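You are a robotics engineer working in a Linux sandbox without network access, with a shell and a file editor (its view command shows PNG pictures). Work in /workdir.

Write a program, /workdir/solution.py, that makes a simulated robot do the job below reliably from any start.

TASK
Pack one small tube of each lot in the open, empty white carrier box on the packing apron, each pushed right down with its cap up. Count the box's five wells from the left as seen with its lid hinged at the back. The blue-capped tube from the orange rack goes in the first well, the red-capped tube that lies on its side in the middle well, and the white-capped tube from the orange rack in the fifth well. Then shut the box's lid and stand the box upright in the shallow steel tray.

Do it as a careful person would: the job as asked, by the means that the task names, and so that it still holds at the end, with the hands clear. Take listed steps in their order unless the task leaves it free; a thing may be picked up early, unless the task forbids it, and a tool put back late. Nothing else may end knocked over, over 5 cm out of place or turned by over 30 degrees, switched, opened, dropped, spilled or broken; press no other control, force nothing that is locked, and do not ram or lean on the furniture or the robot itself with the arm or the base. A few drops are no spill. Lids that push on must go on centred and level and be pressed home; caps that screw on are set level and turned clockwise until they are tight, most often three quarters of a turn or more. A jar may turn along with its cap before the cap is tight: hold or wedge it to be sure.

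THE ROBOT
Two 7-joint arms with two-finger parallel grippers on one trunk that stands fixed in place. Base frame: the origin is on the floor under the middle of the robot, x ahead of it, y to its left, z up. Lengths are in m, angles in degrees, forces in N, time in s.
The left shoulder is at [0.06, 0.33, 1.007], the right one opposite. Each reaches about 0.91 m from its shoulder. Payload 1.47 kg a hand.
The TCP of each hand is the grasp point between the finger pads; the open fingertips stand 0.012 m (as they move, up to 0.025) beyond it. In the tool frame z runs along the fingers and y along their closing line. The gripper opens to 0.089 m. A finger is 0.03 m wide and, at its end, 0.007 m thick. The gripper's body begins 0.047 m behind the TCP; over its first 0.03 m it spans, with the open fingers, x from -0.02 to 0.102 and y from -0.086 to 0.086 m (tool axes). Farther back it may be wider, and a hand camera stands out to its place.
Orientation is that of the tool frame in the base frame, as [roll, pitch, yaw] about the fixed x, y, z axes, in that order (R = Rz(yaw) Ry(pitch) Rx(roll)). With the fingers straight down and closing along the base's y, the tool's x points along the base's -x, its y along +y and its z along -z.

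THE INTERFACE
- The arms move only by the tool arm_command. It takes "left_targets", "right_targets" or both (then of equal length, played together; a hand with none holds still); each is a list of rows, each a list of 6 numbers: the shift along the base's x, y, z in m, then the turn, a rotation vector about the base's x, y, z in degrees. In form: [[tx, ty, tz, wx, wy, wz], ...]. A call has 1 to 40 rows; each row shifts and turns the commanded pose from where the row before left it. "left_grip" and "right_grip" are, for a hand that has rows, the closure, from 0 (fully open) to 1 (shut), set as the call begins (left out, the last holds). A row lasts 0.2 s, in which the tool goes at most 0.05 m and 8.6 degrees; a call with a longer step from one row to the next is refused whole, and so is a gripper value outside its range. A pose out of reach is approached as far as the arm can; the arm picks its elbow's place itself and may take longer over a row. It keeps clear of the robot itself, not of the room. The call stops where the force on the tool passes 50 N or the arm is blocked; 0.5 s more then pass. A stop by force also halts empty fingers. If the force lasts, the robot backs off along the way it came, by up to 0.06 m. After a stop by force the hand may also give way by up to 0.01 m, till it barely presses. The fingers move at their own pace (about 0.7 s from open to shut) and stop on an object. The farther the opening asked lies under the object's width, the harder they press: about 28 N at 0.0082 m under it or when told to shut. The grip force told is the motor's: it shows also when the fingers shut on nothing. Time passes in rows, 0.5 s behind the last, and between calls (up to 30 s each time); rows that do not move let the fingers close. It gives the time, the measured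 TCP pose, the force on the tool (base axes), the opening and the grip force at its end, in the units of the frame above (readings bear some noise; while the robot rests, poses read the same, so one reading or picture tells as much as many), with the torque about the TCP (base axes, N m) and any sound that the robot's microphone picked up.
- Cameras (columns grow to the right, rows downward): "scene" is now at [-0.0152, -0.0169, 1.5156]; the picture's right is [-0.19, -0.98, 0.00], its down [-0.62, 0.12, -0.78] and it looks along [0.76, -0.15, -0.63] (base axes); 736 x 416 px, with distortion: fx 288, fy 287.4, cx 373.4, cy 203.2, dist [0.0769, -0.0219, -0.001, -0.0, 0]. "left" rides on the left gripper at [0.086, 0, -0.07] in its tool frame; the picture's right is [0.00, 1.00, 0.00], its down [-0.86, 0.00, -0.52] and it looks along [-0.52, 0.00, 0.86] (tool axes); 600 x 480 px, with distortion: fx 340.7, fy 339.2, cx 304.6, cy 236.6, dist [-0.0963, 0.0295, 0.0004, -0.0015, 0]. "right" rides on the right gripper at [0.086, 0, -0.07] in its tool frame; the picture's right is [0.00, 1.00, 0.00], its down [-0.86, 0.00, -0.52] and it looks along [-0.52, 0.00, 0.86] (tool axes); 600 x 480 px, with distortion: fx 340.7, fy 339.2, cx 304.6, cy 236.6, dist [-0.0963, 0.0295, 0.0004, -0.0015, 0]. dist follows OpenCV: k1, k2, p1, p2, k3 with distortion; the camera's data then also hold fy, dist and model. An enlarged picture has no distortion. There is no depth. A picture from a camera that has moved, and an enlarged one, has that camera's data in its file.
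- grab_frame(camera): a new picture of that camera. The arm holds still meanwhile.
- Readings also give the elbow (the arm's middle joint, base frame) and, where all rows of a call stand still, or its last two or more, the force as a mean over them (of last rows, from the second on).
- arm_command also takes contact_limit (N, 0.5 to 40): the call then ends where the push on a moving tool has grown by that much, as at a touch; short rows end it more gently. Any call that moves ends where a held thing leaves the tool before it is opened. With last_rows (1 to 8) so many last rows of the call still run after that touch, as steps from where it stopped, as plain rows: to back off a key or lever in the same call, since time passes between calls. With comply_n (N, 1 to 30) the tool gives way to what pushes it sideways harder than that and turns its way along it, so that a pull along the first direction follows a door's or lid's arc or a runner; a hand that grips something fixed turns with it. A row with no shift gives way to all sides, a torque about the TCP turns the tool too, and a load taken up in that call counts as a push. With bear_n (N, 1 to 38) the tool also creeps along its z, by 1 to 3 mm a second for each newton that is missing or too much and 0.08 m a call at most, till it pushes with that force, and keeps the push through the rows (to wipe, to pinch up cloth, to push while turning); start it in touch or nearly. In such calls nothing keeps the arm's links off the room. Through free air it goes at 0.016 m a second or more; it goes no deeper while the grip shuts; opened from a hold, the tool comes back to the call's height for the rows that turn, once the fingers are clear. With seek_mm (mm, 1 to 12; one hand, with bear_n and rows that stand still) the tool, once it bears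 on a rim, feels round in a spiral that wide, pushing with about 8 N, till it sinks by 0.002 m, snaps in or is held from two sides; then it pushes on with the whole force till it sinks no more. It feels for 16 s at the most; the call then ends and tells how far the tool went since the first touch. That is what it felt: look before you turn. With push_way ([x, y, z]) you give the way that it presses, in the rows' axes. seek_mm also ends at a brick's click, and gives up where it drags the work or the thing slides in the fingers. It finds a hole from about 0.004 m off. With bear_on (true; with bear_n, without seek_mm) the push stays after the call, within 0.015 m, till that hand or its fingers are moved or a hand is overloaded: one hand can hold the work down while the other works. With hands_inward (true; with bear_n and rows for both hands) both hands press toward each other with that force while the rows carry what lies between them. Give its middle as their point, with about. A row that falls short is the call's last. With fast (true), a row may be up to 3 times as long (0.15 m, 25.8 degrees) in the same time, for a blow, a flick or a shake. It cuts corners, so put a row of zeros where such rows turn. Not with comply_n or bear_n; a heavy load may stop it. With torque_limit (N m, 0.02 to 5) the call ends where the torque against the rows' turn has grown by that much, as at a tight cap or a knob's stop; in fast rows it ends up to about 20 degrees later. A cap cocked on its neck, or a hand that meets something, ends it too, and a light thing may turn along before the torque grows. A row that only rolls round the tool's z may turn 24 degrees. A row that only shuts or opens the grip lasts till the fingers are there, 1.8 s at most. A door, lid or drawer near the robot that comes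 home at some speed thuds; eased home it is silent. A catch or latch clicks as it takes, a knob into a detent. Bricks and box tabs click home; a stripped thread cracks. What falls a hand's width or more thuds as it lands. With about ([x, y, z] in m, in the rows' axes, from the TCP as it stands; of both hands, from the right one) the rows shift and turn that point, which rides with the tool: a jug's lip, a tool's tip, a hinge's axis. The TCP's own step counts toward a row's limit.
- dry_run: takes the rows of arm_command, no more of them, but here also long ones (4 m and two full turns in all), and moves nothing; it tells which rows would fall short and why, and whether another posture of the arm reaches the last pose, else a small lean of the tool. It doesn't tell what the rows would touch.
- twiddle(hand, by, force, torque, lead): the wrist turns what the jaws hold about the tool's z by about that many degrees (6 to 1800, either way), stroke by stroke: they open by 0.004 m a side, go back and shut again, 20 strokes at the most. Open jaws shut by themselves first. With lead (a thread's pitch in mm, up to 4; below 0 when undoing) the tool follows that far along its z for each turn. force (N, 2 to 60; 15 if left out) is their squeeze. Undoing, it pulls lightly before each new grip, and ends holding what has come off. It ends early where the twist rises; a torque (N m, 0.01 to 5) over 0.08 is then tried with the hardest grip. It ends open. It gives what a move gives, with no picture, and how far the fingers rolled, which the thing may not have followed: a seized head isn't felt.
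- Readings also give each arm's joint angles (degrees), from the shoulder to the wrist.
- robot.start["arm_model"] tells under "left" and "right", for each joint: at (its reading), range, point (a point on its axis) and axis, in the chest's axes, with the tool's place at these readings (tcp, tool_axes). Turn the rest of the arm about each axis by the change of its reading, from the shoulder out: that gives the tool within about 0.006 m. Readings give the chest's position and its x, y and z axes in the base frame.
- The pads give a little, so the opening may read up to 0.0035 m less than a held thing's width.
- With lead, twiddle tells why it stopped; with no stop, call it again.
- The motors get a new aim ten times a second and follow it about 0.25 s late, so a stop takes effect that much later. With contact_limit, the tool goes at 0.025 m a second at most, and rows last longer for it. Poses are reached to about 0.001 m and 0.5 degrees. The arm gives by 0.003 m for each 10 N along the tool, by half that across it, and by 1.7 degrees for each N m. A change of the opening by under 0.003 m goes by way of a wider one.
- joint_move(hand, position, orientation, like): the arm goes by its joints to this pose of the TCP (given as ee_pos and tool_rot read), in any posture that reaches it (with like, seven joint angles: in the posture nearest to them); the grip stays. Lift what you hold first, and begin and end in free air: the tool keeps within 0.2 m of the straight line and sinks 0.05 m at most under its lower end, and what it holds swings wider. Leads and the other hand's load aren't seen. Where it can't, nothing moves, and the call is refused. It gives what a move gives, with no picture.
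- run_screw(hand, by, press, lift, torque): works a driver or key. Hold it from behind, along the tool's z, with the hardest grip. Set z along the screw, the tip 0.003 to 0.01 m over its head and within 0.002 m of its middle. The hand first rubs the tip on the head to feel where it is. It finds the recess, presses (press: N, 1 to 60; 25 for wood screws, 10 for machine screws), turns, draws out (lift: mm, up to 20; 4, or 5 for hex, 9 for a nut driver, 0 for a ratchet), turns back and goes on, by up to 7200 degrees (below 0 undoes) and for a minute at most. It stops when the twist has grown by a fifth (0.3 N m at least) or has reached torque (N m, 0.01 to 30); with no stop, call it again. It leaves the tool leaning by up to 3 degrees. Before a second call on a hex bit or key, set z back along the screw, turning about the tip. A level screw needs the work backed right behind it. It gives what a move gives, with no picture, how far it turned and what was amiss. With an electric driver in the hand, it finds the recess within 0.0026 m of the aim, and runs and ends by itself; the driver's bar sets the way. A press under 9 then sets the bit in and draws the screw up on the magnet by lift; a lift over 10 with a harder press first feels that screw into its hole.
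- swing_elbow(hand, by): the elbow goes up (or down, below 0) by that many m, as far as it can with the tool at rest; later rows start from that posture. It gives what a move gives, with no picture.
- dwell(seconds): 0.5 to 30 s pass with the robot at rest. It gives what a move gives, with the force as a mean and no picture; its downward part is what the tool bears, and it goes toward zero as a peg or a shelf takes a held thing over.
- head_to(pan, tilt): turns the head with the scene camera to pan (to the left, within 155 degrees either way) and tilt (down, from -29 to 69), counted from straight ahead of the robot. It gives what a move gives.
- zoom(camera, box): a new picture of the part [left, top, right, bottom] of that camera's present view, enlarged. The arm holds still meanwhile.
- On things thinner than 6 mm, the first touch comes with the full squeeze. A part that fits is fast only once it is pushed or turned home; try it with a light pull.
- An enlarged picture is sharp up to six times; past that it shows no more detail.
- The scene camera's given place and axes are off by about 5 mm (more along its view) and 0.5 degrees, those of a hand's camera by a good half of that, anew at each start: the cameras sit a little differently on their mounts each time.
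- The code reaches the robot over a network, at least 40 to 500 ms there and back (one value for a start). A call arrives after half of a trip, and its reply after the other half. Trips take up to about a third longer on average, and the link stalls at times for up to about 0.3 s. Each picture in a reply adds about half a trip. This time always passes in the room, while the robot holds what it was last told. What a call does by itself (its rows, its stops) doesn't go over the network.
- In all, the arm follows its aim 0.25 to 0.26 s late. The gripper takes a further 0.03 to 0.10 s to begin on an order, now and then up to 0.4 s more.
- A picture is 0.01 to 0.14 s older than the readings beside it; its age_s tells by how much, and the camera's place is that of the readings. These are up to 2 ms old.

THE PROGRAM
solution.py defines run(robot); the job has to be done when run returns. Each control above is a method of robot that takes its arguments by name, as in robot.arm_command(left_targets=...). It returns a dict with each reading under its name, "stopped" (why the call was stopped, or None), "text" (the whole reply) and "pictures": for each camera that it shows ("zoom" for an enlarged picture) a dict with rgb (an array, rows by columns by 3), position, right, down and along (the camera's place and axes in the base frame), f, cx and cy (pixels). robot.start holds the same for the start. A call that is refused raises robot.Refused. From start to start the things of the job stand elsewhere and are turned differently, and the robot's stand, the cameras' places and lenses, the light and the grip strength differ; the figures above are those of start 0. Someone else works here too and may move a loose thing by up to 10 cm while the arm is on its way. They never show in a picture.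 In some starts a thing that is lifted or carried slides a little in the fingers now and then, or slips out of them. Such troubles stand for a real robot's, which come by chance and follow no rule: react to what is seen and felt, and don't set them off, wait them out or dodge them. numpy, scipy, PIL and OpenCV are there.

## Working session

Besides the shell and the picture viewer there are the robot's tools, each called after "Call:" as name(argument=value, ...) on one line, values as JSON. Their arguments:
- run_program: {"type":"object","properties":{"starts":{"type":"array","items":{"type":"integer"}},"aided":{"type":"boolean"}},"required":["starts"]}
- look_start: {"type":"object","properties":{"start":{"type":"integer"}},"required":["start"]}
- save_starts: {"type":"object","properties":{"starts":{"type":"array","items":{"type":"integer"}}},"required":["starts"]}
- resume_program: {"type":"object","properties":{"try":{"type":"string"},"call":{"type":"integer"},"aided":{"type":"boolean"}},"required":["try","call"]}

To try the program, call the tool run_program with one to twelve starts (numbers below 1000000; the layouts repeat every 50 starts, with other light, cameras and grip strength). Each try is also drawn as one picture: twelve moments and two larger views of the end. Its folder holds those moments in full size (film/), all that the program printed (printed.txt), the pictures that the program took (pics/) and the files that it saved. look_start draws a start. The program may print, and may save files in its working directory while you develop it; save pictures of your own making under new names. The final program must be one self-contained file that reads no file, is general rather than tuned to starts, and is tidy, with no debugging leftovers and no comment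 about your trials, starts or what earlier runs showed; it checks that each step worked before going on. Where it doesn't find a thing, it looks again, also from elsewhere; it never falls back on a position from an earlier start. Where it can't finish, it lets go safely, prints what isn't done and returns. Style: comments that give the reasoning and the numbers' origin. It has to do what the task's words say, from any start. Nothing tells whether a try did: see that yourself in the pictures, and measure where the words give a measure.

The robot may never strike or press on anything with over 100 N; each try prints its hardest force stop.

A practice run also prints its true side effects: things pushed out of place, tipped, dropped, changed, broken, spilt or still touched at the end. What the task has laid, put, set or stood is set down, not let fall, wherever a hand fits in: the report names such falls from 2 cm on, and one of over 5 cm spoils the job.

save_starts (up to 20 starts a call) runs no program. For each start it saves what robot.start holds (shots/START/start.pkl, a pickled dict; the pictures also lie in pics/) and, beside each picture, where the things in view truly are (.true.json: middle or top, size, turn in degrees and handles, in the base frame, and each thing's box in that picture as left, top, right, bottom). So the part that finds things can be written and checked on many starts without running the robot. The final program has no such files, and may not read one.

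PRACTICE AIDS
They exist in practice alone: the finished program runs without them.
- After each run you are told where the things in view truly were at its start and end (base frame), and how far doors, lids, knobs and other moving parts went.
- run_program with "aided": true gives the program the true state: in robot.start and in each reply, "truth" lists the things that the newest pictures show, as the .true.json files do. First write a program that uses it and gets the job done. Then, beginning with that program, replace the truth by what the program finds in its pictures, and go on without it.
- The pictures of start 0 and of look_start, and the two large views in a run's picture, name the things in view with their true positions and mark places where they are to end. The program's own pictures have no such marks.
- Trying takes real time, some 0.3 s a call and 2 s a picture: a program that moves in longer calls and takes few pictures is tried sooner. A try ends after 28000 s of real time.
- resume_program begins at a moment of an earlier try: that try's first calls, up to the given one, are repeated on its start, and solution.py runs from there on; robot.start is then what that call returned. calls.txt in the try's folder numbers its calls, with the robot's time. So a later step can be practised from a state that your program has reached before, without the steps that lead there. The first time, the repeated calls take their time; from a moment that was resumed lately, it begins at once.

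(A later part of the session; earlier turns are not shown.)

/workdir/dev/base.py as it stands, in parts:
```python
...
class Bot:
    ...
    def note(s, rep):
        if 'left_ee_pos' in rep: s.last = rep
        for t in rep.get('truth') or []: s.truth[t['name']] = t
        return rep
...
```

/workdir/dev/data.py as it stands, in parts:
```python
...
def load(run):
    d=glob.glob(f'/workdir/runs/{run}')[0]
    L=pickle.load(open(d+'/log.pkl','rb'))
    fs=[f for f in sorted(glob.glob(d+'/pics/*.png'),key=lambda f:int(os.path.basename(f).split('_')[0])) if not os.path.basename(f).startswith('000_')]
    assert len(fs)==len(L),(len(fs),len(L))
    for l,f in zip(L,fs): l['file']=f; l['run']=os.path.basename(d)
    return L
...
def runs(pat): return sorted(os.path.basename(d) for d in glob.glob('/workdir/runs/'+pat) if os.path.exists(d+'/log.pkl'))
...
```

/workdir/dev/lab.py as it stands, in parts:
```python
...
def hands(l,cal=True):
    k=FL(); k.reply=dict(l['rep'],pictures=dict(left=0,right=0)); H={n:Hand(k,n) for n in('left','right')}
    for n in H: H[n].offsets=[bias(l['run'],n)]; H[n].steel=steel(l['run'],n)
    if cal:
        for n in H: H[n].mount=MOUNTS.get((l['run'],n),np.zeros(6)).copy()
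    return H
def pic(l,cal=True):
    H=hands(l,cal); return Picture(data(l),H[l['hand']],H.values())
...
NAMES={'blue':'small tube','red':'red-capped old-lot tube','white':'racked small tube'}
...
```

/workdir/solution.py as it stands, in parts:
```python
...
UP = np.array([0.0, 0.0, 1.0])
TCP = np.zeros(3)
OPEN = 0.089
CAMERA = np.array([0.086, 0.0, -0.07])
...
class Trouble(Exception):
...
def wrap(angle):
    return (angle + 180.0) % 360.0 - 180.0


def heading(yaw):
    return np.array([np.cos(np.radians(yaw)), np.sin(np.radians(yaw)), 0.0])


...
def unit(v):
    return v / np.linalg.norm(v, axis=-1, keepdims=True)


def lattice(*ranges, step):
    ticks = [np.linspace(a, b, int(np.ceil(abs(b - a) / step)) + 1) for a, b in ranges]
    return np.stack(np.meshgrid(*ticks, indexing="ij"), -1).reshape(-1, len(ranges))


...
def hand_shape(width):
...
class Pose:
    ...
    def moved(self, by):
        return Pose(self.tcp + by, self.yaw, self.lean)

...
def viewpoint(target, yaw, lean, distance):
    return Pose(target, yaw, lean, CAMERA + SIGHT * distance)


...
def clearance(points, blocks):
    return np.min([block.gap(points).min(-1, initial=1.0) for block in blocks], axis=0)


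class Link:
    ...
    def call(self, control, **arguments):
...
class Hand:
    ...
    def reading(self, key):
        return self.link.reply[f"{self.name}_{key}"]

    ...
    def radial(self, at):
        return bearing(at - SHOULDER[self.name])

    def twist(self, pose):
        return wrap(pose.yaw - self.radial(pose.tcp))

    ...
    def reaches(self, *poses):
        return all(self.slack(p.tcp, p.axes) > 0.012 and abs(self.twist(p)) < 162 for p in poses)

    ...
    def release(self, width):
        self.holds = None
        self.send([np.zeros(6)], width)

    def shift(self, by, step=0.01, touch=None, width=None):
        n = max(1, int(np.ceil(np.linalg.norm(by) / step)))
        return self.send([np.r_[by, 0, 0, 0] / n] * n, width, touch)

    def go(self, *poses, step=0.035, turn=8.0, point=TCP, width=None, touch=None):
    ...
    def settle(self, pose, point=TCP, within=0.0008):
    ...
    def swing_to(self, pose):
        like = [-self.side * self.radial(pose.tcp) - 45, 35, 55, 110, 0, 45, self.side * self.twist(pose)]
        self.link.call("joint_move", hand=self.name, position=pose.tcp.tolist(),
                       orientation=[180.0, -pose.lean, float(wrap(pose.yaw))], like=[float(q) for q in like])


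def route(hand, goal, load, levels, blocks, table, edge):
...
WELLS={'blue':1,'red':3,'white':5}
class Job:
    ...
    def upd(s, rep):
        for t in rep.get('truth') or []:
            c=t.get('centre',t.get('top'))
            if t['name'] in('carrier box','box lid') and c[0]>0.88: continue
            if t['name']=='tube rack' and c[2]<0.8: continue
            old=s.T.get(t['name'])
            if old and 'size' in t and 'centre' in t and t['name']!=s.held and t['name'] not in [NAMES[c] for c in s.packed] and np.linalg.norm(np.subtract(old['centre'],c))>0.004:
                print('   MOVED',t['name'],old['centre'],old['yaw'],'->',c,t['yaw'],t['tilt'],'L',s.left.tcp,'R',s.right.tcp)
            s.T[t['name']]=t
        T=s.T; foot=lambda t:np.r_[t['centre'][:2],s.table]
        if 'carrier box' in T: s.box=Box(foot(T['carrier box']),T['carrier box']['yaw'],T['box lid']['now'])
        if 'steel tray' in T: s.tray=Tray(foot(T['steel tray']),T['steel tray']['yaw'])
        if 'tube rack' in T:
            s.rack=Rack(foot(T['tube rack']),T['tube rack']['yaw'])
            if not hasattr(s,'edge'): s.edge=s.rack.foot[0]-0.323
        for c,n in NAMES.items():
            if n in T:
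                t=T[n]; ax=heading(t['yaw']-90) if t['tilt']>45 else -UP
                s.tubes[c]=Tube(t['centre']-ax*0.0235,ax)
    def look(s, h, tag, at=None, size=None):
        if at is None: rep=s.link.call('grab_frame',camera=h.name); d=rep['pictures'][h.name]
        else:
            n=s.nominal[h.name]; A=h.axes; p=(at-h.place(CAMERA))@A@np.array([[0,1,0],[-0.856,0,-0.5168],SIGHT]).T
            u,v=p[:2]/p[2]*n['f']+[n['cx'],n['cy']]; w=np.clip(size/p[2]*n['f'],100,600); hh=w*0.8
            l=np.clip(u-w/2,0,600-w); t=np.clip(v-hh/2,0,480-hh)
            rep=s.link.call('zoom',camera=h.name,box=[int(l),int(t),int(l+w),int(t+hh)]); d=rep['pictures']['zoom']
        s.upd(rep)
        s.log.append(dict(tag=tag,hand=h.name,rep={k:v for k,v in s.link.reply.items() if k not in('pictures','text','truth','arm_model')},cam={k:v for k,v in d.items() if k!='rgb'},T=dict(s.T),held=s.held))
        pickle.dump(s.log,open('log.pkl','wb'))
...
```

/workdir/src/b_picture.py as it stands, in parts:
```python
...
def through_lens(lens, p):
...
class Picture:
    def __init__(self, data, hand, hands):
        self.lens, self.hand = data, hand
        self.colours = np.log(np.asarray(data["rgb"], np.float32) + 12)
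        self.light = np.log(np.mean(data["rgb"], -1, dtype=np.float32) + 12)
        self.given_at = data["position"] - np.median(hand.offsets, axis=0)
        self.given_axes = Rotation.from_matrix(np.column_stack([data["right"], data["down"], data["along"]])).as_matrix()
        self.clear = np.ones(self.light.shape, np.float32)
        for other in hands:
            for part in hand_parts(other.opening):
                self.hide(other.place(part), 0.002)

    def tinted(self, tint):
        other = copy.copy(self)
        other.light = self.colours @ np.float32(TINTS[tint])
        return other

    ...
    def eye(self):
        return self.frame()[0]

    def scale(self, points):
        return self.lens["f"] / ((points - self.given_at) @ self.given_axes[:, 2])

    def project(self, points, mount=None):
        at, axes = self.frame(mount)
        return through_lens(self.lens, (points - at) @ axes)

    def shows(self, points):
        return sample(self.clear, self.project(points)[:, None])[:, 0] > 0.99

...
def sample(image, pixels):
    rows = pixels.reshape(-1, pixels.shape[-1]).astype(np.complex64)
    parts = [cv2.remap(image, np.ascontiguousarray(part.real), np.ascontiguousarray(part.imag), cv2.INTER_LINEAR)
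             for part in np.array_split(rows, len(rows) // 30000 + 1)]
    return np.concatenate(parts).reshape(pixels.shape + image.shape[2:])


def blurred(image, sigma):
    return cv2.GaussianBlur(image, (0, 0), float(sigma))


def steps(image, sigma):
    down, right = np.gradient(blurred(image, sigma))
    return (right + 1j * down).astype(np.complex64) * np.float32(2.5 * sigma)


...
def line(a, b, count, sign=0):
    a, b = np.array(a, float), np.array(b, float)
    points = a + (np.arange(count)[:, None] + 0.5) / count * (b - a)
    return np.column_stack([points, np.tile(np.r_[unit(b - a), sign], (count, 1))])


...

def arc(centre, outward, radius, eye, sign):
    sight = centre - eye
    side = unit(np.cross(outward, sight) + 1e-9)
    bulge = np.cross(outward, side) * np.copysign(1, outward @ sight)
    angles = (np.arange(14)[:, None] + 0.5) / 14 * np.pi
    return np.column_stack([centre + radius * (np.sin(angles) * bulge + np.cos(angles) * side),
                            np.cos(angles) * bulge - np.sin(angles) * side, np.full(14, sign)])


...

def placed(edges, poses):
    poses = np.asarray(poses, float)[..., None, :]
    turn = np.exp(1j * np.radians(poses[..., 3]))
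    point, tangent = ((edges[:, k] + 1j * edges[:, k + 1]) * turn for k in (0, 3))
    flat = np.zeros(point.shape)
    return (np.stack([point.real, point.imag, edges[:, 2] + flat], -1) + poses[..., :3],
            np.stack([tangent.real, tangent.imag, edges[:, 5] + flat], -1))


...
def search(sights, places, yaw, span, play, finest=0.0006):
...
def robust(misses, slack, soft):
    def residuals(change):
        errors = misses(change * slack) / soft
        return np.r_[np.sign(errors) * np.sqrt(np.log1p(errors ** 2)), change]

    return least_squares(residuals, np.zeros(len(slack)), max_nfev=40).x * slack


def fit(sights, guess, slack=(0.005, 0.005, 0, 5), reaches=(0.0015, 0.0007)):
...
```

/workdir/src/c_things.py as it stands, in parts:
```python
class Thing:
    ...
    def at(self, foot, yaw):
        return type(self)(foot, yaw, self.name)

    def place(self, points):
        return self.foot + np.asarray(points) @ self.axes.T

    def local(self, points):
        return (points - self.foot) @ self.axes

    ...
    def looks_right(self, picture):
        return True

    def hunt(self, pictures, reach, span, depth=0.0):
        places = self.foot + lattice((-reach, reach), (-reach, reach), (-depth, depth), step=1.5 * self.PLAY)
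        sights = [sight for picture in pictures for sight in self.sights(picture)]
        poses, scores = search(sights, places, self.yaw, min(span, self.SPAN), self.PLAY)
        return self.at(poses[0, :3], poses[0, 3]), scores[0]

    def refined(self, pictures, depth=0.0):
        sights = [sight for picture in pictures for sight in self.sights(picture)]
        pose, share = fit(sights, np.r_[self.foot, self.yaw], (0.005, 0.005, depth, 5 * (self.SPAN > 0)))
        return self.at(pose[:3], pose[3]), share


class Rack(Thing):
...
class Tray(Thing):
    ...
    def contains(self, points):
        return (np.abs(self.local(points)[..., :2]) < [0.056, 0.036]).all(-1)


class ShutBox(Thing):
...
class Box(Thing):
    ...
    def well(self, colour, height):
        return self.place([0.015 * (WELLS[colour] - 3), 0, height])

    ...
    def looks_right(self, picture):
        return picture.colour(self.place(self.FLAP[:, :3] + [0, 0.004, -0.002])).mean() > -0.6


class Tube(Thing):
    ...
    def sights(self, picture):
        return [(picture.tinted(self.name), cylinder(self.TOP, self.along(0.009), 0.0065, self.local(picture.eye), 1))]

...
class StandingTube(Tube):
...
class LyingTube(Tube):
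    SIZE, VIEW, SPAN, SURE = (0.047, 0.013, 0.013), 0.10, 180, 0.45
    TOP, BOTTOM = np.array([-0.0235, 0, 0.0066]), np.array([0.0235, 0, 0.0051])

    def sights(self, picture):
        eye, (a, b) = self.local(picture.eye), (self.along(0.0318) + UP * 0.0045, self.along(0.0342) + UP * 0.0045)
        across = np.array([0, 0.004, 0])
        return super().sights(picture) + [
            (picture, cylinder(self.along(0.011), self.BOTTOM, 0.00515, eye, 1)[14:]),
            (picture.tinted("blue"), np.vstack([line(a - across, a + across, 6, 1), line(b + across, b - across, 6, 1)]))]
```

```bash
cd /workdir && python3 - <<'EOF'
s=open('src/c_things.py').read()
s=s.replace("cylinder(self.TOP, self.along(0.009), 0.0065, self.local(picture.eye), 1)","cylinder(self.TOP, self.along(0.0083), 0.0063, self.local(picture.eye))")
a=s.index("        eye, (a, b) =")
s=s[:a]+'''        eye, across = self.local(picture.eye), np.array([0, 0.004, 0])
        a, b = self.along(0.0324) + UP * 0.0045, self.along(0.0343) + UP * 0.0045
        return super().sights(picture) + [
            (picture, flanks(self.along(0.011), self.BOTTOM, 0.005, eye)),
            (picture.tinted("blue"), np.vstack([line(a - across, a + across, 6, 1), line(b + across, b - across, 6, 1)]))]
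'''
s=s.replace("(0.047, 0.013, 0.013), 0.10, 180, 0.45","(0.047, 0.013, 0.013), 0.10, 180").replace("SIZE, VIEW, SPAN, SURE = (0.047","SIZE, VIEW, SPAN = (0.047")
open('src/c_things.py','w').write(s)
s=open('src/b_picture.py').read()
a=s.index('def arc('); b=s.index('def placed(')
s=s[:a]+'''def arc(centre, outward, radius, eye):
    sight = centre - eye
    side = unit(np.cross(outward, sight) + 1e-9)
    bulge = np.cross(outward, side) * np.copysign(1, outward @ sight)
    angles = (np.arange(14)[:, None] + 0.5) / 14 * np.pi
    return np.column_stack([centre + radius * (np.sin(angles) * bulge + np.cos(angles) * side),
                            np.cos(angles) * bulge - np.sin(angles) * side, np.ones(14)])


def flanks(a, b, radius, eye):
    side = radius * unit(np.cross(b - a, a - eye) + 1e-9)
    return np.vstack([line(a + side, b + side, 8, 1), line(b - side, a - side, 8, 1)])


def cylinder(a, b, radius, eye):
    return np.vstack([arc(a, unit(a - b), radius, eye), arc(b, unit(b - a), radius, eye), flanks(a, b, radius, eye)])


'''+s[b:]
open('src/b_picture.py','w').write(s)
EOF
cat > src/d_eyes.py <<'EOF'


class Scene:
    def __init__(self, link, hands):
        self.link, self.hands = link, hands
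        self.table, self.edge = 0.82, None
        self.things = {}

    def blocks(self, *but):
        return [block for name, thing in self.things.items() if name not in but for block in thing.blocks()]

    def look(self, hand, at=None, width=None):
        if not self.link.at_rest:
            self.link.call("dwell", seconds=0.5)
        if at is None:
            data = self.link.call("grab_frame", camera=hand.name)["pictures"][hand.name]
        else:
            ahead = (at - hand.place(CAMERA)) @ hand.axes @ CAMERA_AXES
            middle, whole = through_lens(hand.lens, ahead), np.array(hand.lens["rgb"].shape[1::-1])
            size = whole * np.clip(width / ahead[2] * hand.lens["f"] / whole[0], 1 / 6, 1)
            corner = np.clip([middle.real, middle.imag] - size / 2, 0, whole - size)
            data = self.link.call("zoom", camera=hand.name, box=np.r_[corner, corner + size].astype(int).tolist())["pictures"]["zoom"]
        hand.offsets.append(data["position"] - hand.place(CAMERA))
        picture = Picture(data, hand, self.hands)
        if hand.steel is None:
            hand.steel = np.median(picture.colours[picture.clear > 0], axis=0)
        return picture

    def recognise(self, hands, thing, reach, span):
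        pictures = [self.look(hand, thing.crown, thing.VIEW) for hand in hands]
        depth = 0.0 if hands[0].calibrated else 0.006
        found, share = thing.hunt(pictures, reach, span, depth)[0].refined(pictures, depth)
        if share > thing.SURE and found.looks_right(pictures[0]):
            return found.at(np.r_[found.foot[:2], thing.foot[2]], found.yaw)

    def confirm(self, name, *hands, reach=0.009):
        found = self.recognise(hands, self.things[name], reach, 10)
        if found is None:
            raise Trouble(f"the {name} is not seen where it should be")
        self.things[name] = found
        return found

    def find_edge(self, pictures):
        places = lattice((0.3, 0.65), (0, 0), (self.table, self.table), step=0.004)
        edge = line((0, 0.25, 0), (0, -0.35, 0), 80, 1)
        poses, scores = search([(picture, edge) for picture in pictures], places, 0, 0, 0.004, finest=0.004)
        if scores[0] > 0.1:
            self.edge = poses[0, 0]

    def find(self, kind, name, places, pictures):
        hints = []
        for picture in pictures:
            template = kind(np.r_[picture.eye[:2], self.table], 0, name)
            crowns = places + UP * kind.SIZE[2]
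            busy = blurred(np.abs(steps(picture.light, 1)), 6 if kind is not Tray else 25)
            worth = places[picture.shows(crowns) & (sample(busy, picture.project(crowns)[:, None])[:, 0] > 0.04)]
            if not len(worth):
                continue
            poses, scores = search(template.sights(picture), worth, 0, kind.SPAN, kind.PLAY, finest=kind.PLAY)
            for _ in range(3):
                if len(poses) and scores[0] > 0.25:
                    hints.append((scores[0], picture.hand, template.at(poses[0, :3], poses[0, 3])))
                    apart = np.linalg.norm(poses[:, :2] - poses[0, :2], axis=1) > 0.025
                    poses, scores = poses[apart], scores[apart]
        for _, hand, hint in sorted(hints, key=lambda hint: -hint[0])[:4]:
            found = self.recognise([hand], hint, 0.012, 180)
            if found:
                return found

    def haunts(self, name, kinds, depth):
        def apron(step, depth=depth):
            return lattice((self.edge + 0.01, self.edge + depth), (-0.52, 0.34), (self.table, self.table), step=step)

        if name not in WELLS:
            return [(kind, apron(1.5 * kind.PLAY, 0.45 if kind is Rack else depth)) for kind in kinds]
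        if "rack" not in self.things:
            return []
        free = apron(0.003)
        free = free[clearance(free[:, None], self.blocks("tray", *WELLS)) > 0.004]
        holes = self.things["rack"].place(Rack.HOLES[:, None] + lattice((-0.006, 0.006), (-0.006, 0.006), (0, 0), step=0.003))
        return [(StandingTube, holes.reshape(-1, 3)), (LyingTube, free), (StandingTube, free)]

    def survey(self, wanted):
        self.things = {}
        for x, y, depth in ((0.53, -0.06, 0.27), (0.45, -0.11, 0.31), (0.60, -0.01, 0.37)):
            for hand in self.hands:
                hand.release(OPEN)
                hand.swing_to(Pose([x, y + 0.19 * hand.side, self.table + 0.28], 0, 40))
            pictures = [self.look(hand) for hand in self.hands]
            if self.edge is None:
                self.find_edge(pictures)
            for name, kinds in wanted.items():
                if self.edge is not None and name not in self.things:
                    found = next(filter(None, (self.find(kind, name, places, pictures) for kind, places in self.haunts(name, kinds, depth))), None)
                    if found:
                        self.things[name] = found
            if len(self.things) == len(wanted):
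                return
        raise Trouble("not found: " + ", ".join(name for name in wanted if name not in self.things))

    def study_box(self, hand):
        box, pictures = self.things["box"], []
        for turn, lean, distance in ((0, 32, 0.22), (-75, 45, 0.18), (-38, 12, 0.18), (38, 12, 0.18), (75, 45, 0.18)):
            view = viewpoint(box.crown, hand.radial(box.foot) + turn, lean, distance)
            if hand.reaches(view):
                hand.go(view, width=OPEN)
                pictures.append(self.look(hand, box.crown, box.VIEW))
        if len(pictures) < 3:
            raise Trouble("the box stands too far away to be looked at from all sides")
        readings = [[box.at(box.foot, box.yaw + flip).hunt([picture], 0.012, 10, 0.006) for picture in pictures] for flip in (0, 180)]
        seen = [found for found, _ in max(readings, key=lambda reading: sum(score for _, score in reading))]
        corners = Box.RIM[[0, 19, 20, 39]]
        for _ in range(2):
            pixels = [picture.project(one.refined([picture], 0.01)[0].place(corners[:, :3])) for picture, one in zip(pictures, seen)]
            guess = np.r_[seen[0].foot[:2], self.table, seen[0].yaw]

            def misses(change):
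                points = placed(corners, guess + change[:4])[0]
                errors = np.concatenate([(picture.project(points, change[4:]) - at) / picture.scale(points) for picture, at in zip(pictures, pixels)])
                return np.r_[errors.real, errors.imag]

            change = robust(misses, np.array([0.01, 0.01, 0.0003 if any(h.calibrated for h in self.hands) else 0.01, 5, 0.003, 0.003, 0.005, 0.006, 0.006, 0.006]), 0.0002)
            pose, hand.mount = guess + change[:4], change[4:]
            seen = [box.at(pose[:3], pose[3])] * len(pictures)
        box, share = seen[0].refined(pictures)
        if share < box.SURE:
            hand.mount = np.zeros(6)
            raise Trouble("the views of the box do not agree")
        if not any(h.calibrated for h in self.hands):
            self.things = {name: thing.at(thing.foot + UP * (box.foot[2] - self.table), thing.yaw) for name, thing in self.things.items()}
            self.table = box.foot[2]
        self.things["box"], hand.calibrated = box.at(np.r_[box.foot[:2], self.table], box.yaw), True
EOF
cat > src/e_job.py <<'EOF'


class Job:
    def __init__(self, robot):
        link = Link(robot)
        self.left, self.right = self.hands = Hand(link, "left"), Hand(link, "right")
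        self.scene = Scene(link, self.hands)
        self.loose, self.pressed = list(WELLS), []
        self.lid_tried = self.shut = self.done = False
        self.load = None

    @property
    def box(self):
        return self.scene.things["box"]

    def other(self, hand):
        return self.right if hand is self.left else self.left

    def park(self, hand):
        rise = self.scene.table + 0.17 - hand.tcp[2]
        if rise > 0:
            hand.shift(UP * rise, 0.03)
        hand.swing_to(Pose([0.50, hand.side * 0.38, self.scene.table + 0.23], 0, 35))

    def close_in(self, hand, grasp, back):
        hand.go(grasp.moved(back), step=0.015, touch=4)
        hand.settle(grasp.moved(back))
        if hand.go(grasp, step=0.005, touch=4):
            raise Trouble(f"the {hand.name} hand met something on its way to a grasp")

    def take(self, hand, thing, thickness, squeeze):
        hand.grasp(thickness, squeeze)
        self.load = thing, hand.tcp, hand.axes

    def in_hand(self, points):
        _, tcp, axes = self.load
        return (points - tcp) @ axes

    def carry(self, hand, goal, levels):
        thing = self.load[0]
        shape = self.in_hand(thing.shape())
        hand.shift(UP * max(0.001, self.scene.table + levels[0] - hand.place(shape)[:, 2].min()))
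        way = route(hand, goal, shape, levels, self.scene.blocks(thing.name), self.scene.table, self.scene.edge)
        hand.go(*way, point=shape.mean(0), step=0.02, turn=7)

    def set_down(self, hand, pose, width):
        if not hand.go(pose.moved(-UP * 0.005), step=0.002, touch=2.5):
            hand.shift(-UP * 0.01, 0.002, touch=2.5)
        hand.release(width)
        hand.shift(UP * 0.06, 0.02)

    def tube_grasp(self, tube):
        if isinstance(tube, StandingTube):
            return self.right, Pose(tube.crown, self.right.radial(tube.foot) - 8, 30, (0.008, 0, 0.0165))
        return self.left, Pose(tube.place([-0.0167, 0, 0.0038]), tube.yaw, 60, (-0.012, 0, 0.022))

    def suits(self, box, margin):
        x, y, _ = box.foot
        if not (self.scene.edge + 0.07 + margin < x < 0.65 - margin and -0.11 + margin < y < 0.17 - margin):
            return False
        if abs(wrap(box.yaw + 90)) > 8 or clearance(box.shape(), self.scene.blocks("box")) < 0.018 + margin:
            return False
        for name in self.loose:
            if clearance(self.tube_grasp(self.scene.things[name])[1].place(hand_shape(0.035)), box.blocks()) < 0.01 + margin:
                return False
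        further = np.array([margin, 0, 0])
        return (self.right.reaches(Pose(box.well("blue", 0.10) + further, box.yaw + 90, 30), Pose(box.well("red", 0.07) + further, box.yaw + 180, 15))
                and self.left.reaches(Pose(box.well("red", 0.10) + further, box.yaw - 90, -30), Pose(box.well("red", 0.09) + further, box.yaw, 35)))

    @staticmethod
    def box_grasps(box):
        ends = [(Pose(box.place([0, -0.004, 0.034]), box.yaw + turn, lean, (0, 0, 0.013)), OPEN, 0.080)
                for turn in (90, -90) for lean in (0, 12, -12, 25)]
        return ends + [(Pose(box.place([0.02 * end, 0, 0.03]), box.yaw + 90 + 90 * end, 55, (0.015, 0, 0.024)), 0.045, 0.022)
                       for end in (-1, 1)]

    def stage(self):
        for _ in range(4):
            if self.suits(self.box, 0.0):
                return
            spots = lattice((self.scene.edge, 0.65), (-0.11, 0.17), (self.scene.table,) * 2, step=0.01)
            spots = spots[np.argsort(np.hypot(spots[:, 0] - 0.585, 0.7 * (spots[:, 1] - 0.04)))]
            goal = next((box for box in (self.box.at(spot, -90) for spot in spots) if self.suits(box, 0.007)), None)
            if goal is None:
                raise Trouble("there is no room to work on the box")
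            self.move_box(self.left, goal)
        raise Trouble("the box could not be brought to its working place")

    def move_box(self, hand, goal):
        options = []
        for k, (grasp, width, thickness) in enumerate(self.box_grasps(self.box)):
            if hand.reaches(grasp, grasp.moved(UP * 0.06)) and clearance(grasp.place(hand_shape(width)), self.scene.blocks("box")) > 0.006:
                for short in range(-180, 180, 10):
                    end = self.box_grasps(goal.at(goal.foot, goal.yaw + short))[k][0]
                    if hand.reaches(end, end.moved(UP * 0.06)) and (width == OPEN or abs(hand.twist(end)) < 75):
                        options.append((2 * abs(short) + abs(grasp.lean) + 0.1 * max(abs(hand.twist(grasp)), abs(hand.twist(end))), k, short))
        if not options:
            raise Trouble("the box stands where it cannot be grasped")
        _, k, short = min(options)
        grasp, width, thickness = self.box_grasps(self.box)[k]
        hand.go(grasp.moved(UP * 0.06), width=width)
        grasp = self.box_grasps(self.scene.confirm("box", hand))[k][0]
        self.close_in(hand, grasp, UP * 0.025)
        self.take(hand, self.box, thickness, 0.006)
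        goal = goal.at(goal.foot, goal.yaw + short)
        end = self.box_grasps(goal)[k][0]
        self.carry(hand, end.moved(UP * 0.007), (0.007, 0.026, 0.06))
        self.set_down(hand, end, width)
        self.scene.things["box"] = goal
        self.scene.confirm("box", hand)
        self.park(hand)

    def pick(self, name):
        tube = self.scene.things[name]
        hand, grasp = self.tube_grasp(tube)
        hand.go(viewpoint(tube.crown, grasp.yaw, 36, 0.22), width=OPEN)
        grasp = self.tube_grasp(self.scene.confirm(name, hand, reach=0.012))[1]
        hand.go(grasp.moved(UP * 0.04), width=0.032)
        tube = self.scene.confirm(name, hand, reach=0.006)
        grasp = self.tube_grasp(tube)[1]
        if isinstance(tube, StandingTube):
            self.close_in(hand, grasp, UP * 0.012)
        else:
            self.close_in(hand, grasp.moved(UP * 0.005), UP * 0.012)
            hand.shift(-UP * 0.008, 0.001, touch=2)
            hand.shift(UP * 0.0012)
        self.take(hand, tube, 0.013, 0.013)
        return hand

    def sight_bottom(self, hand, bottom):
        expected = hand.place(bottom)
        pictures = [self.scene.look(h, expected, 0.06) for h in (self.other(hand), hand)]
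        for picture in pictures:
            picture.clear[:] = 1
        sights = [(picture, arc(TCP, -UP, 0.005, picture.eye - expected)) for picture in pictures]
        places = expected + lattice((-0.008, 0.008), (-0.003, 0.003), (-0.008, 0.008), step=0.001) @ hand.axes.T
        pose, share = fit(sights, search(sights, places, 0, 0, 0.001)[0][0], (0.003, 0.003, 0.003, 0))
        if share < 0.55:
            raise Trouble("the tube does not hang from the fingers as it should")
        return (pose[:3] - hand.tcp) @ hand.axes

    def insert(self, hand):
        tube, watcher = self.load[0], self.other(hand)
        top, bottom = self.in_hand(tube.ends)

        def over(height, aside=TCP):
            lean = np.degrees(np.arctan2((top - bottom)[0], (bottom - top)[2]))
            lean = np.copysign(np.clip(abs(lean), 26, 35), lean)
            return Pose(self.box.well(tube.name, height) + self.box.axes @ aside, self.box.yaw + np.copysign(90, lean), lean, bottom)

        self.carry(hand, over(0.061, [0, -0.024, 0]), (0.031, 0.061, 0.09))
        view = viewpoint(self.box.well(tube.name, 0.065), self.box.yaw + 90 - 90 * watcher.side, 76, 0.25)
        watcher.go(view.moved(UP * 0.05 - heading(view.yaw) * 0.05), view, width=OPEN)
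        for aside in np.array([[0, 0, 0], [0, 0, 0], [1, 0, 0], [-1, 0, 0], [0, 1, 0], [0, -1, 0]]) * 0.0009:
            self.scene.confirm("box", watcher, hand, reach=0.006)
            hand.go(over(0.060), step=0.012, point=bottom)
            bottom = self.sight_bottom(hand, bottom)
            hand.settle(over(0.056, aside), bottom)
            for height in (0.049, 0.043, 0.039, 0.036):
                hand.shift((over(height, aside).place(bottom) - hand.place(bottom)) * [0.8, 0.8, 1])
            near, far = self.box.local(hand.place(np.array([[-0.015, 0, 0.025], [0.015, 0, 0.025]])))
            room = near[2] + (far[2] - near[2]) * (-0.011 - near[1]) / (far[1] - near[1]) - 0.052
            if room < 0.006:
                raise Trouble("the tube has slid too far up between the fingers")
            if not hand.shift(-UP * min(room, 0.02), 0.002, touch=3):
                break
            hand.go(over(0.061), over(0.061, [0, -0.024, 0]), step=0.012, point=bottom)
        else:
            raise Trouble(f"the {tube.name} tube does not enter its well")
        hand.release(0.021)
        self.loose.remove(tube.name)
        del self.scene.things[tube.name]
        hand.shift(UP * 0.02 - self.box.axes[:, 1] * 0.01)
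        hand.shift(UP * 0.04 - self.box.axes[:, 1] * 0.04, 0.02)
        self.park(hand)
        return watcher

    def press(self, hand, name):
        yaw = self.box.yaw + 90 - 90 * hand.side
        hand.go(viewpoint(self.box.crown, yaw, 35, 0.17), width=OPEN)
        box = self.scene.confirm("box", hand)
        if not self.scene.recognise([hand], StandingTube(box.well(name, 0.002), 0, name), 0.003, 0):
            self.loose.insert(0, name)
            raise Trouble(f"the {name} tube is not seen in its well")
        home = Pose(box.well(name, 0.0525) - box.axes[:, 1] * 0.002, yaw, 35, (-0.012, 0, 0.022))
        hand.go(home.moved(UP * 0.035), width=0.0)
        hand.settle(home.moved(UP * 0.035))
        if not hand.go(home.moved(UP * 0.005), step=0.005, touch=4):
            hand.settle(home.moved(UP * 0.005))
        for force in (3, 8):
            hand.shift(UP * (home.tcp[2] - 0.004 - hand.tcp[2]), 0.001, touch=force)
            proud = hand.tcp[2] - home.tcp[2]
            if proud < 0.0012:
                break
        hand.shift(UP * 0.05)
        self.park(hand)
        if proud >= 0.0012:
            raise Trouble(f"the {name} tube does not go right down")
        self.pressed.append(name)

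    def shut_lid(self):
        holder, pusher = self.left, self.right
        along = self.box.axes[:, 0]
        holder.go(self.box_grasps(self.box)[-2][0].moved(UP * 0.06 - along * 0.04), width=0.045)
        box = self.scene.confirm("box", holder)
        hold = self.box_grasps(box)[-2][0]
        holder.go(hold.moved(UP * 0.004 - along * 0.03))
        self.close_in(holder, hold, -along * 0.01)
        self.take(holder, box, 0.022, 0.006)

        def fingers(back, height):
            return Pose(box.place([0.012, back - 0.025, height + 0.003]), box.yaw + 180, 45, (-0.012, 0, 0.021))

        pusher.go(fingers(0.034, 0.11).moved(along * 0.06), fingers(0.034, 0.10), width=0.05)
        pusher.go(fingers(0.034, 0.057), step=0.01)
        pusher.settle(fingers(0.034, 0.057))
        self.lid_tried = True
        for back, height in ((0.010, 0.059), (-0.003, 0.058), (-0.008, 0.054), (-0.008, 0.048)):
            pusher.go(fingers(back, height), step=0.002, touch=4)
        pusher.shift(UP * 0.03)
        pusher.shift(along * 0.06 + UP * 0.02, 0.02)
        holder.release(0.045)
        holder.shift(-along * 0.04)
        holder.shift(UP * 0.06 - along * 0.03, 0.02)
        self.park(holder)
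        self.scene.things["box"] = ShutBox(box.foot, box.yaw, "box")

    def check_shut(self, hand):
        pictures = []
        for turn, lean in ((90, 62), (180, 28)):
            hand.go(viewpoint(self.box.crown, self.box.yaw + turn, lean, 0.18), width=OPEN)
            pictures.append(self.scene.look(hand, self.box.crown, self.box.VIEW))
        box, share = self.box.hunt(pictures, 0.009, 10)[0].refined(pictures)
        self.scene.things["box"], self.shut = box, share > 0.8
        if not self.shut:
            raise Trouble("the lid is not seen to be shut")

    def stand_in_tray(self):
        hand, tray = self.right, self.scene.things["tray"]
        hand.go(viewpoint(tray.foot, hand.radial(tray.foot), 35, 0.27), width=OPEN)
        tray = self.scene.confirm("tray", hand, reach=0.015)
        self.check_shut(hand)

        def grasp(foot, yaw):
            return Pose(foot + UP * 0.028, yaw, 15, (0, 0, 0.025))

        hand.go(grasp(self.box.foot, self.box.yaw + 180).moved(UP * 0.04), width=0.045)
        box = self.scene.confirm("box", hand)
        self.close_in(hand, grasp(box.foot, box.yaw + 180), UP * 0.025)
        self.take(hand, box, 0.022, 0.006)
        yaw = hand.radial(tray.foot) + (tray.yaw - hand.radial(tray.foot) + 90) % 180 - 90
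        self.carry(hand, grasp(tray.foot, yaw).moved(UP * 0.032), (0.012, 0.034, 0.065))
        self.set_down(hand, grasp(tray.foot + UP * tray.FLOOR, yaw), 0.04)
        self.scene.things["box"] = box.at(tray.foot + UP * tray.FLOOR, yaw + 180)
        hand.go(viewpoint(tray.crown, yaw, 30, 0.24), width=OPEN)
        tray, box = self.scene.confirm("tray", hand), self.scene.confirm("box", hand, reach=0.012)
        self.done = tray.contains(box.shape()).all()
        if not self.done:
            raise Trouble("the box does not stand wholly in the tray")
        self.park(hand)

    def work(self):
        wanted = {"rack": [Rack], "tray": [Tray], "box": [ShutBox, Box] if self.lid_tried else [Box]}
        self.scene.survey(wanted | dict.fromkeys(self.loose))
        self.park(self.right)
        if isinstance(self.box, Box):
            self.scene.study_box(self.left)
            self.stage()
            self.park(self.left)
            if not self.right.calibrated:
                self.scene.study_box(self.right)
                self.park(self.right)
            for name in WELLS:
                if name in self.loose:
                    self.stage()
                    self.press(self.insert(self.pick(name)), name)
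                elif name not in self.pressed:
                    self.press(self.left, name)
            self.shut_lid()
        else:
            self.park(self.left)
        self.stand_in_tray()

    def clear_up(self):
        for hand in self.hands:
            for _ in range(3):
                try:
                    if hand.holds is not None:
                        hand.shift(-UP * 0.08, 0.003, touch=2.5)
                        hand.release(min(OPEN, hand.opening + 0.012))
                    self.park(hand)
                    break
                except Trouble as trouble:
                    print(trouble)


def run(robot):
    job = Job(robot)
    for _ in range(6):
        try:
            job.work()
            return
        except Trouble as trouble:
            print(trouble)
            job.clear_up()
    print("Not done")
EOF
cat > dev/hook.py <<'EOF'


# ---- development hooks ----
import pickle, sys as _sys, time as _time
_f=open('say.txt','w'); _p=print; LOG=[]; TR={}; JOB=[]
def say(*a): _p('%6.1f'%JOB[0].scene.link.reply['time_s'],*a,file=_f,flush=True)
def print(*a): say('PRINT',*a); _p('%.0f'%JOB[0].scene.link.reply['time_s'],str(a[0])[:110])
np.set_printoptions(precision=2,suppress=True,linewidth=200)
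TN={'blue':'small tube','red':'red-capped old-lot tube','white':'racked small tube','box':'carrier box','tray':'steel tray','rack':'tube rack'}
def _wrap(cls,name,after=None,before=None):
    f=getattr(cls,name)
    def g(self,*a,**k):
        if before: before(self,*a,**k)
        r=f(self,*a,**k)
        if after: after(self,r,*a,**k)
        return r
    setattr(cls,name,g)
_wrap(Job,'__init__',lambda s,r,*a:JOB.append(s))
def _call(s,rep,control,**k):
    for t in rep.get('truth') or []:
        c=t.get('centre',t.get('top'))
        if t['name'] in('carrier box','box lid') and c[0]>0.88 or t['name']=='tube rack' and c[2]<0.8: continue
        TR[t['name']]=t
    if control in('zoom','grab_frame'):
        d=rep['pictures']['zoom' if control=='zoom' else k['camera']]
        fr=_sys._getframe(); names=[]
        while fr: names.append(fr.f_code.co_name); fr=fr.f_back
        names=[n for n in names if n not in('g','_call','call','look','<listcomp>','<genexpr>')]; names=names[:names.index('run')]
        j=JOB[0]
        LOG.append(dict(tag='/'.join(names[::-1][1:]),hand=k['camera'],rep={a:b for a,b in s.reply.items() if a not in('pictures','text','truth','arm_model')},cam={a:b for a,b in d.items() if a!='rgb'},T=dict(TR),mount={h.name:h.mount for h in j.hands},table=j.scene.table,
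                        things={n:(type(t).__name__,t.foot,t.yaw) for n,t in j.scene.things.items()}))
        pickle.dump(LOG,open('log.pkl','wb'))
    if rep.get('stopped') and 'as was asked' not in rep['stopped']: say('STOP',rep['stopped'][:120])
_wrap(Link,'call',_call)
def _err(t):
    T=TR.get(TN[t.name])
    return '' if not T else f"err {1000*(t.foot[:2]-T['centre'][:2])} {wrap(t.yaw-T['yaw']):.1f} tilt {T['tilt']} z {T['centre'][2]}"
def _refined(s,r,pictures,*a):
    say(f"   #{len(LOG)-1} {LOG[-1]['tag']} {type(s).__name__} {s.name} {np.round(r[0].foot,3).tolist()} {r[0].yaw:.0f} share {r[1]:.2f} looks {r[0].looks_right(pictures[0])} n{len(pictures)}",_err(r[0]))
_wrap(Thing,'refined',_refined)
_wrap(Scene,'find_edge',lambda s,r,*a:say('edge',s.edge))
_wrap(Scene,'study_box',lambda s,r,h:say('studied',h.name,'table %.4f'%s.table,1000*h.mount[:3],np.degrees(h.mount[3:]),_err(s.things['box'])))
_wrap(Job,'sight_bottom',lambda s,r,h,b:say('bottom',1000*r,'change',1000*(r-b)))
for _n in('move_box','pick','insert','press','shut_lid','stand_in_tray','clear_up','set_down'):
    _wrap(Job,_n,None,lambda s,*a,_n=_n,**k:say(_n.upper(),*[getattr(x,'name',x) for x in a if not isinstance(x,Pose)]))
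def _send(s,r,rows,width=None,touch=None):
    if touch is not None and r: say('   touch',s.name,_sys._getframe(3).f_code.co_name,'z %.4f'%s.tcp[2],s.reading('contact_force'))
_wrap(Hand,'send',_send)
EOF
cat > dev/build.sh <<'EOF'
#!/bin/bash
cd /workdir; cat src/[a-e]_*.py "$@" > solution.py; python3 -m py_compile solution.py && wc -l solution.py
EOF
chmod +x dev/build.sh; dev/build.sh dev/hook.py
cat > /tmp/t.py <<'EOF'
exec(open('/workdir/dev/lab.py').read()); exec(open('/workdir/src/d_eyes.py').read())
for r in runs('01[23]_*')[:8]:
    L=load(r)[:2]; P=[pic(l,False) for l in L]; S=Scene(None,None); t0=time.time(); S.find_edge(P); T=L[1]['T']
    out=[f"{r} edge {1000*(S.edge-(T['tube rack']['centre'][0]-0.323)):.0f}"]
    for name,kinds,tn in(('rack',[Rack],'tube rack'),('tray',[Tray],'steel tray'),('box',[Box],'carrier box'),('red',None,NAMES['red']),('blue',None,NAMES['blue']),('white',None,NAMES['white'])):
        tries=[]
        def rec(hands,hint,reach,span):
            d=np.linalg.norm(hint.foot[:2]-T[tn]['centre'][:2]); ok=d<0.014 and not(name=='red' and isinstance(hint,StandingTube)); tries.append(int(1000*d))
            return hint if ok else None
        S.recognise=rec; t0=time.time()
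        f=next(filter(None,(S.find(k,name,pl,P) for k,pl in S.haunts(name,kinds,0.27))),None)
        if f: S.things[name]=f
        out.append(f"{name}{tries}{time.time()-t0:.1f}s")
    print(*out)
EOF
python3 /tmp/t.py
```

```text
1079 solution.pyTraceback (most recent call last):
  File "/tmp/t.py", line 4, in <module>
    out=[f"{r} edge {1000*(S.edge-(T['tube rack']['centre'][0]-0.323)):.0f}"]
                           ~~~~~~^^~~~~~~~~~~~~~~~~~~~~~~~~~~~~~~~~~~
TypeError: unsupported operand type(s) for -: 'NoneType' and 'float'
```

```bash
cd /workdir && sed -i 's/line((0, 0.25, 0), (0, -0.35, 0), 80, 1)/line((0, -0.35, 0), (0, 0.25, 0), 80, 1)/' src/d_eyes.py && sed -i 's/\[:8\]:/[int(sys.argv[1])::2]:/' /tmp/t.py && (python3 /tmp/t.py 0 > /tmp/o0 &  python3 /tmp/t.py 1 >/tmp/o1; wait); cat /tmp/o0 /tmp/o1
```

```text
012_start0 edge 14 rack[13]1.6s tray[5]0.4s box[316, 233, 10]0.6s red[169, 190, 208, 4]2.0s blue[62, 8]0.1s white[24, 21, 82, 145, 259, 271, 395, 136, 355, 397, 107]2.4s
012_start16 edge 14 rack[2]1.2s tray[11]0.4s box[1]0.6s red[211, 175, 251, 3]1.9s blue[70, 4]0.1s white[4]0.1s
013_start1 edge 12 rack[14, 5]1.3s tray[3]0.4s box[5]0.6s red[169, 205, 225, 7]2.0s blue[82, 2]0.1s white[2]0.1s
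013_start11 edge 12 rack[3]1.2s tray[219, 227, 184, 169]0.5s box[4]0.7s red[169, 186, 226, 2]1.9s blue[78, 3]0.1s white[2]0.1s
013_start13 edge 12 rack[8]1.3s tray[1]0.5s box[6]0.6s red[176, 212, 193, 222, 5]2.0s blue[63, 3]0.1s white[16, 14, 75, 144, 150, 302, 335, 129, 352, 34, 53]2.4s
013_start3 edge 14 rack[2]1.7s tray[2]0.7s box[1]1.2s red[206, 188, 228, 8]3.0s blue[4]0.1s white[4]0.1s
013_start6 edge 16 rack[11]1.5s tray[4]0.6s box[2]0.8s red[173, 190, 175, 2]2.6s blue[65, 207, 262, 267, 212, 77, 47, 35, 120]2.7s white[11]0.1s
013_start8 edge 12 rack[9]1.2s tray[4]0.5s box[3]0.7s red[224, 186, 169, 3]2.2s blue[75, 6]0.1s white[4]0.1s
012_start12 edge 12 rack[14, 5]1.4s tray[6]0.5s box[3]0.7s red[225, 187, 205, 4]2.2s blue[79, 2]0.1s white[2]0.1s
012_start5 edge 16 rack[5]1.3s tray[167, 35, 170, 86]0.5s box[3]0.7s red[225, 168, 205, 4]2.2s blue[78, 2]0.1s white[3]0.1s
013_start10 edge 12 rack[5]1.2s tray[7]0.5s box[6]0.7s red[247, 225, 185, 4]2.0s blue[79, 1]0.1s white[1]0.1s
013_start12 edge 12 rack[14, 5]1.3s tray[6]0.5s box[3]0.7s red[225, 187, 205, 4]2.3s blue[79, 2]0.1s white[2]0.1s
013_start2 edge 14 rack[17, 2]1.5s tray[1]0.5s box[7]0.9s red[170, 226, 189, 224, 5]2.1s blue[70, 4]0.1s white[4]0.1s
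013_start4 edge 14 rack[8]1.5s tray[5]0.6s box[269, 3]0.8s red[224, 247, 182, 5]3.1s blue[63, 2]0.1s white[105, 2]0.1s
013_start7 edge 14 rack[2]1.6s tray[3]0.5s box[263, 182, 4]0.9s red[206, 186, 248, 228, 5]2.6s blue[2]0.1s white[75, 2]0.1s
013_start9 edge 12 rack[10]1.4s tray[3]0.6s box[0]0.7s red[223, 245, 202, 6]2.2s blue[79, 3]0.1s white[3]0.1s
```

```bash
cd /workdir && python3 - <<'EOF'
s=open('src/d_eyes.py').read()
a=s.index('    def find(self'); b=s.index('    def study_box')
s=s[:a]+'''    def find(self, kind, name, places, pictures):
        hints = []
        for picture in pictures:
            crowns = places + UP * kind.SIZE[2]
            busy = blurred(np.abs(steps(picture.light, 1)), 0.35 * kind.SIZE[1] * np.median(picture.scale(crowns)))
            worth = places[picture.shows(crowns) & (sample(busy, picture.project(crowns)[:, None])[:, 0] > 0.035)]
            if not len(worth):
                continue
            template = kind(worth.mean(0), 0, name)
            poses, scores = search(template.sights(picture), worth, 0, kind.SPAN, kind.PLAY, finest=kind.PLAY)
            for _ in range(4):
                if len(poses) and scores[0] > 0.25:
                    hints.append((scores[0], picture.hand, template.at(poses[0, :3], poses[0, 3])))
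                    apart = np.linalg.norm(poses[:, :2] - poses[0, :2], axis=1) > 0.02
                    poses, scores = poses[apart], scores[apart]
        for _, hand, hint in sorted(hints, key=lambda hint: -hint[0])[:5]:
            found = self.recognise([hand], hint, 0.012, 180)
            if found:
                return found

    def apron(self, depth, step):
        return lattice((self.edge + 0.01, self.edge + depth), (-0.52, 0.34), (self.table, self.table), step=step)

    def find_tube(self, name, depth, pictures):
        rack, found = self.things["rack"], None
        if name != "red":
            holes = rack.place(rack.HOLES[:, None] + lattice((-0.006, 0.006), (-0.006, 0.006), (0, 0), step=0.003))
            nearest = min(self.hands, key=lambda hand: np.linalg.norm(hand.tcp - rack.foot))
            found = self.find(StandingTube, name, holes.reshape(-1, 3), [self.look(nearest, rack.crown, rack.VIEW)])
        places = self.apron(depth, 0.003)
        places = places[clearance(places[:, None], self.blocks("tray")) > 0.004]
        return found or self.find(LyingTube, name, places, pictures) or self.find(StandingTube, name, places, pictures)

    def survey(self, boxes, tubes):
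        self.things = {}
        for x, y, depth in ((0.53, -0.06, 0.255), (0.45, -0.11, 0.3), (0.60, -0.01, 0.36)):
            for hand in self.hands:
                hand.release(OPEN)
                hand.swing_to(Pose([x, y + 0.19 * hand.side, self.table + 0.28], 0, 40))
            pictures = [self.look(hand) for hand in self.hands]
            self.edge = self.edge or self.find_edge(pictures)
            for name, kind in [("rack", Rack), ("tray", Tray)] + [("box", kind) for kind in boxes]:
                if self.edge and name not in self.things:
                    self.note(self.find(kind, name, self.apron(0.43 if kind is Rack else depth, 1.5 * kind.PLAY), pictures))
            for name in tubes:
                if "rack" in self.things and name not in self.things:
                    self.note(self.find_tube(name, depth, pictures))
            missing = [name for name in ["rack", "tray", "box", *tubes] if name not in self.things]
            if not missing:
                return
        raise Trouble("not found: " + ", ".join(missing))

'''+s[b:]
s=s.replace('''        if scores[0] > 0.1:
            self.edge = poses[0, 0]
''','''        return poses[0, 0] if scores[0] > 0.1 else None
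''')
s=s.replace('''    def look(self, hand''','''    def note(self, thing):
        if thing:
            self.things[thing.name] = thing
        return thing

    def look(self, hand''')
s=s.replace('''        found = self.recognise(hands, self.things[name], reach, 10)
        if found is None:
            raise Trouble(f"the {name} is not seen where it should be")
        self.things[name] = found
''','''        found = self.note(self.recognise(hands, self.things[name], reach, 10))
        if found is None:
            raise Trouble(f"the {name} is not seen where it should be")
''')
open('src/d_eyes.py','w').write(s)
s=open('src/e_job.py').read()
s=s.replace('''        wanted = {"rack": [Rack], "tray": [Tray], "box": [ShutBox, Box] if self.lid_tried else [Box]}
        self.scene.survey(wanted | dict.fromkeys(self.loose))
''','''        self.scene.survey([ShutBox, Box] if self.lid_tried else [Box], self.loose)
''').replace("self.scene.edge + 0.07 + margin","self.scene.edge + 0.06 + margin")
open('src/e_job.py','w').write(s)
s=open('dev/hook.py').read()
s=s.replace("say('edge',s.edge)","say('edge',r)")
open('dev/hook.py','w').write(s)
EOF
dev/build.sh dev/hook.py
```

```text
1082 solution.py
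```

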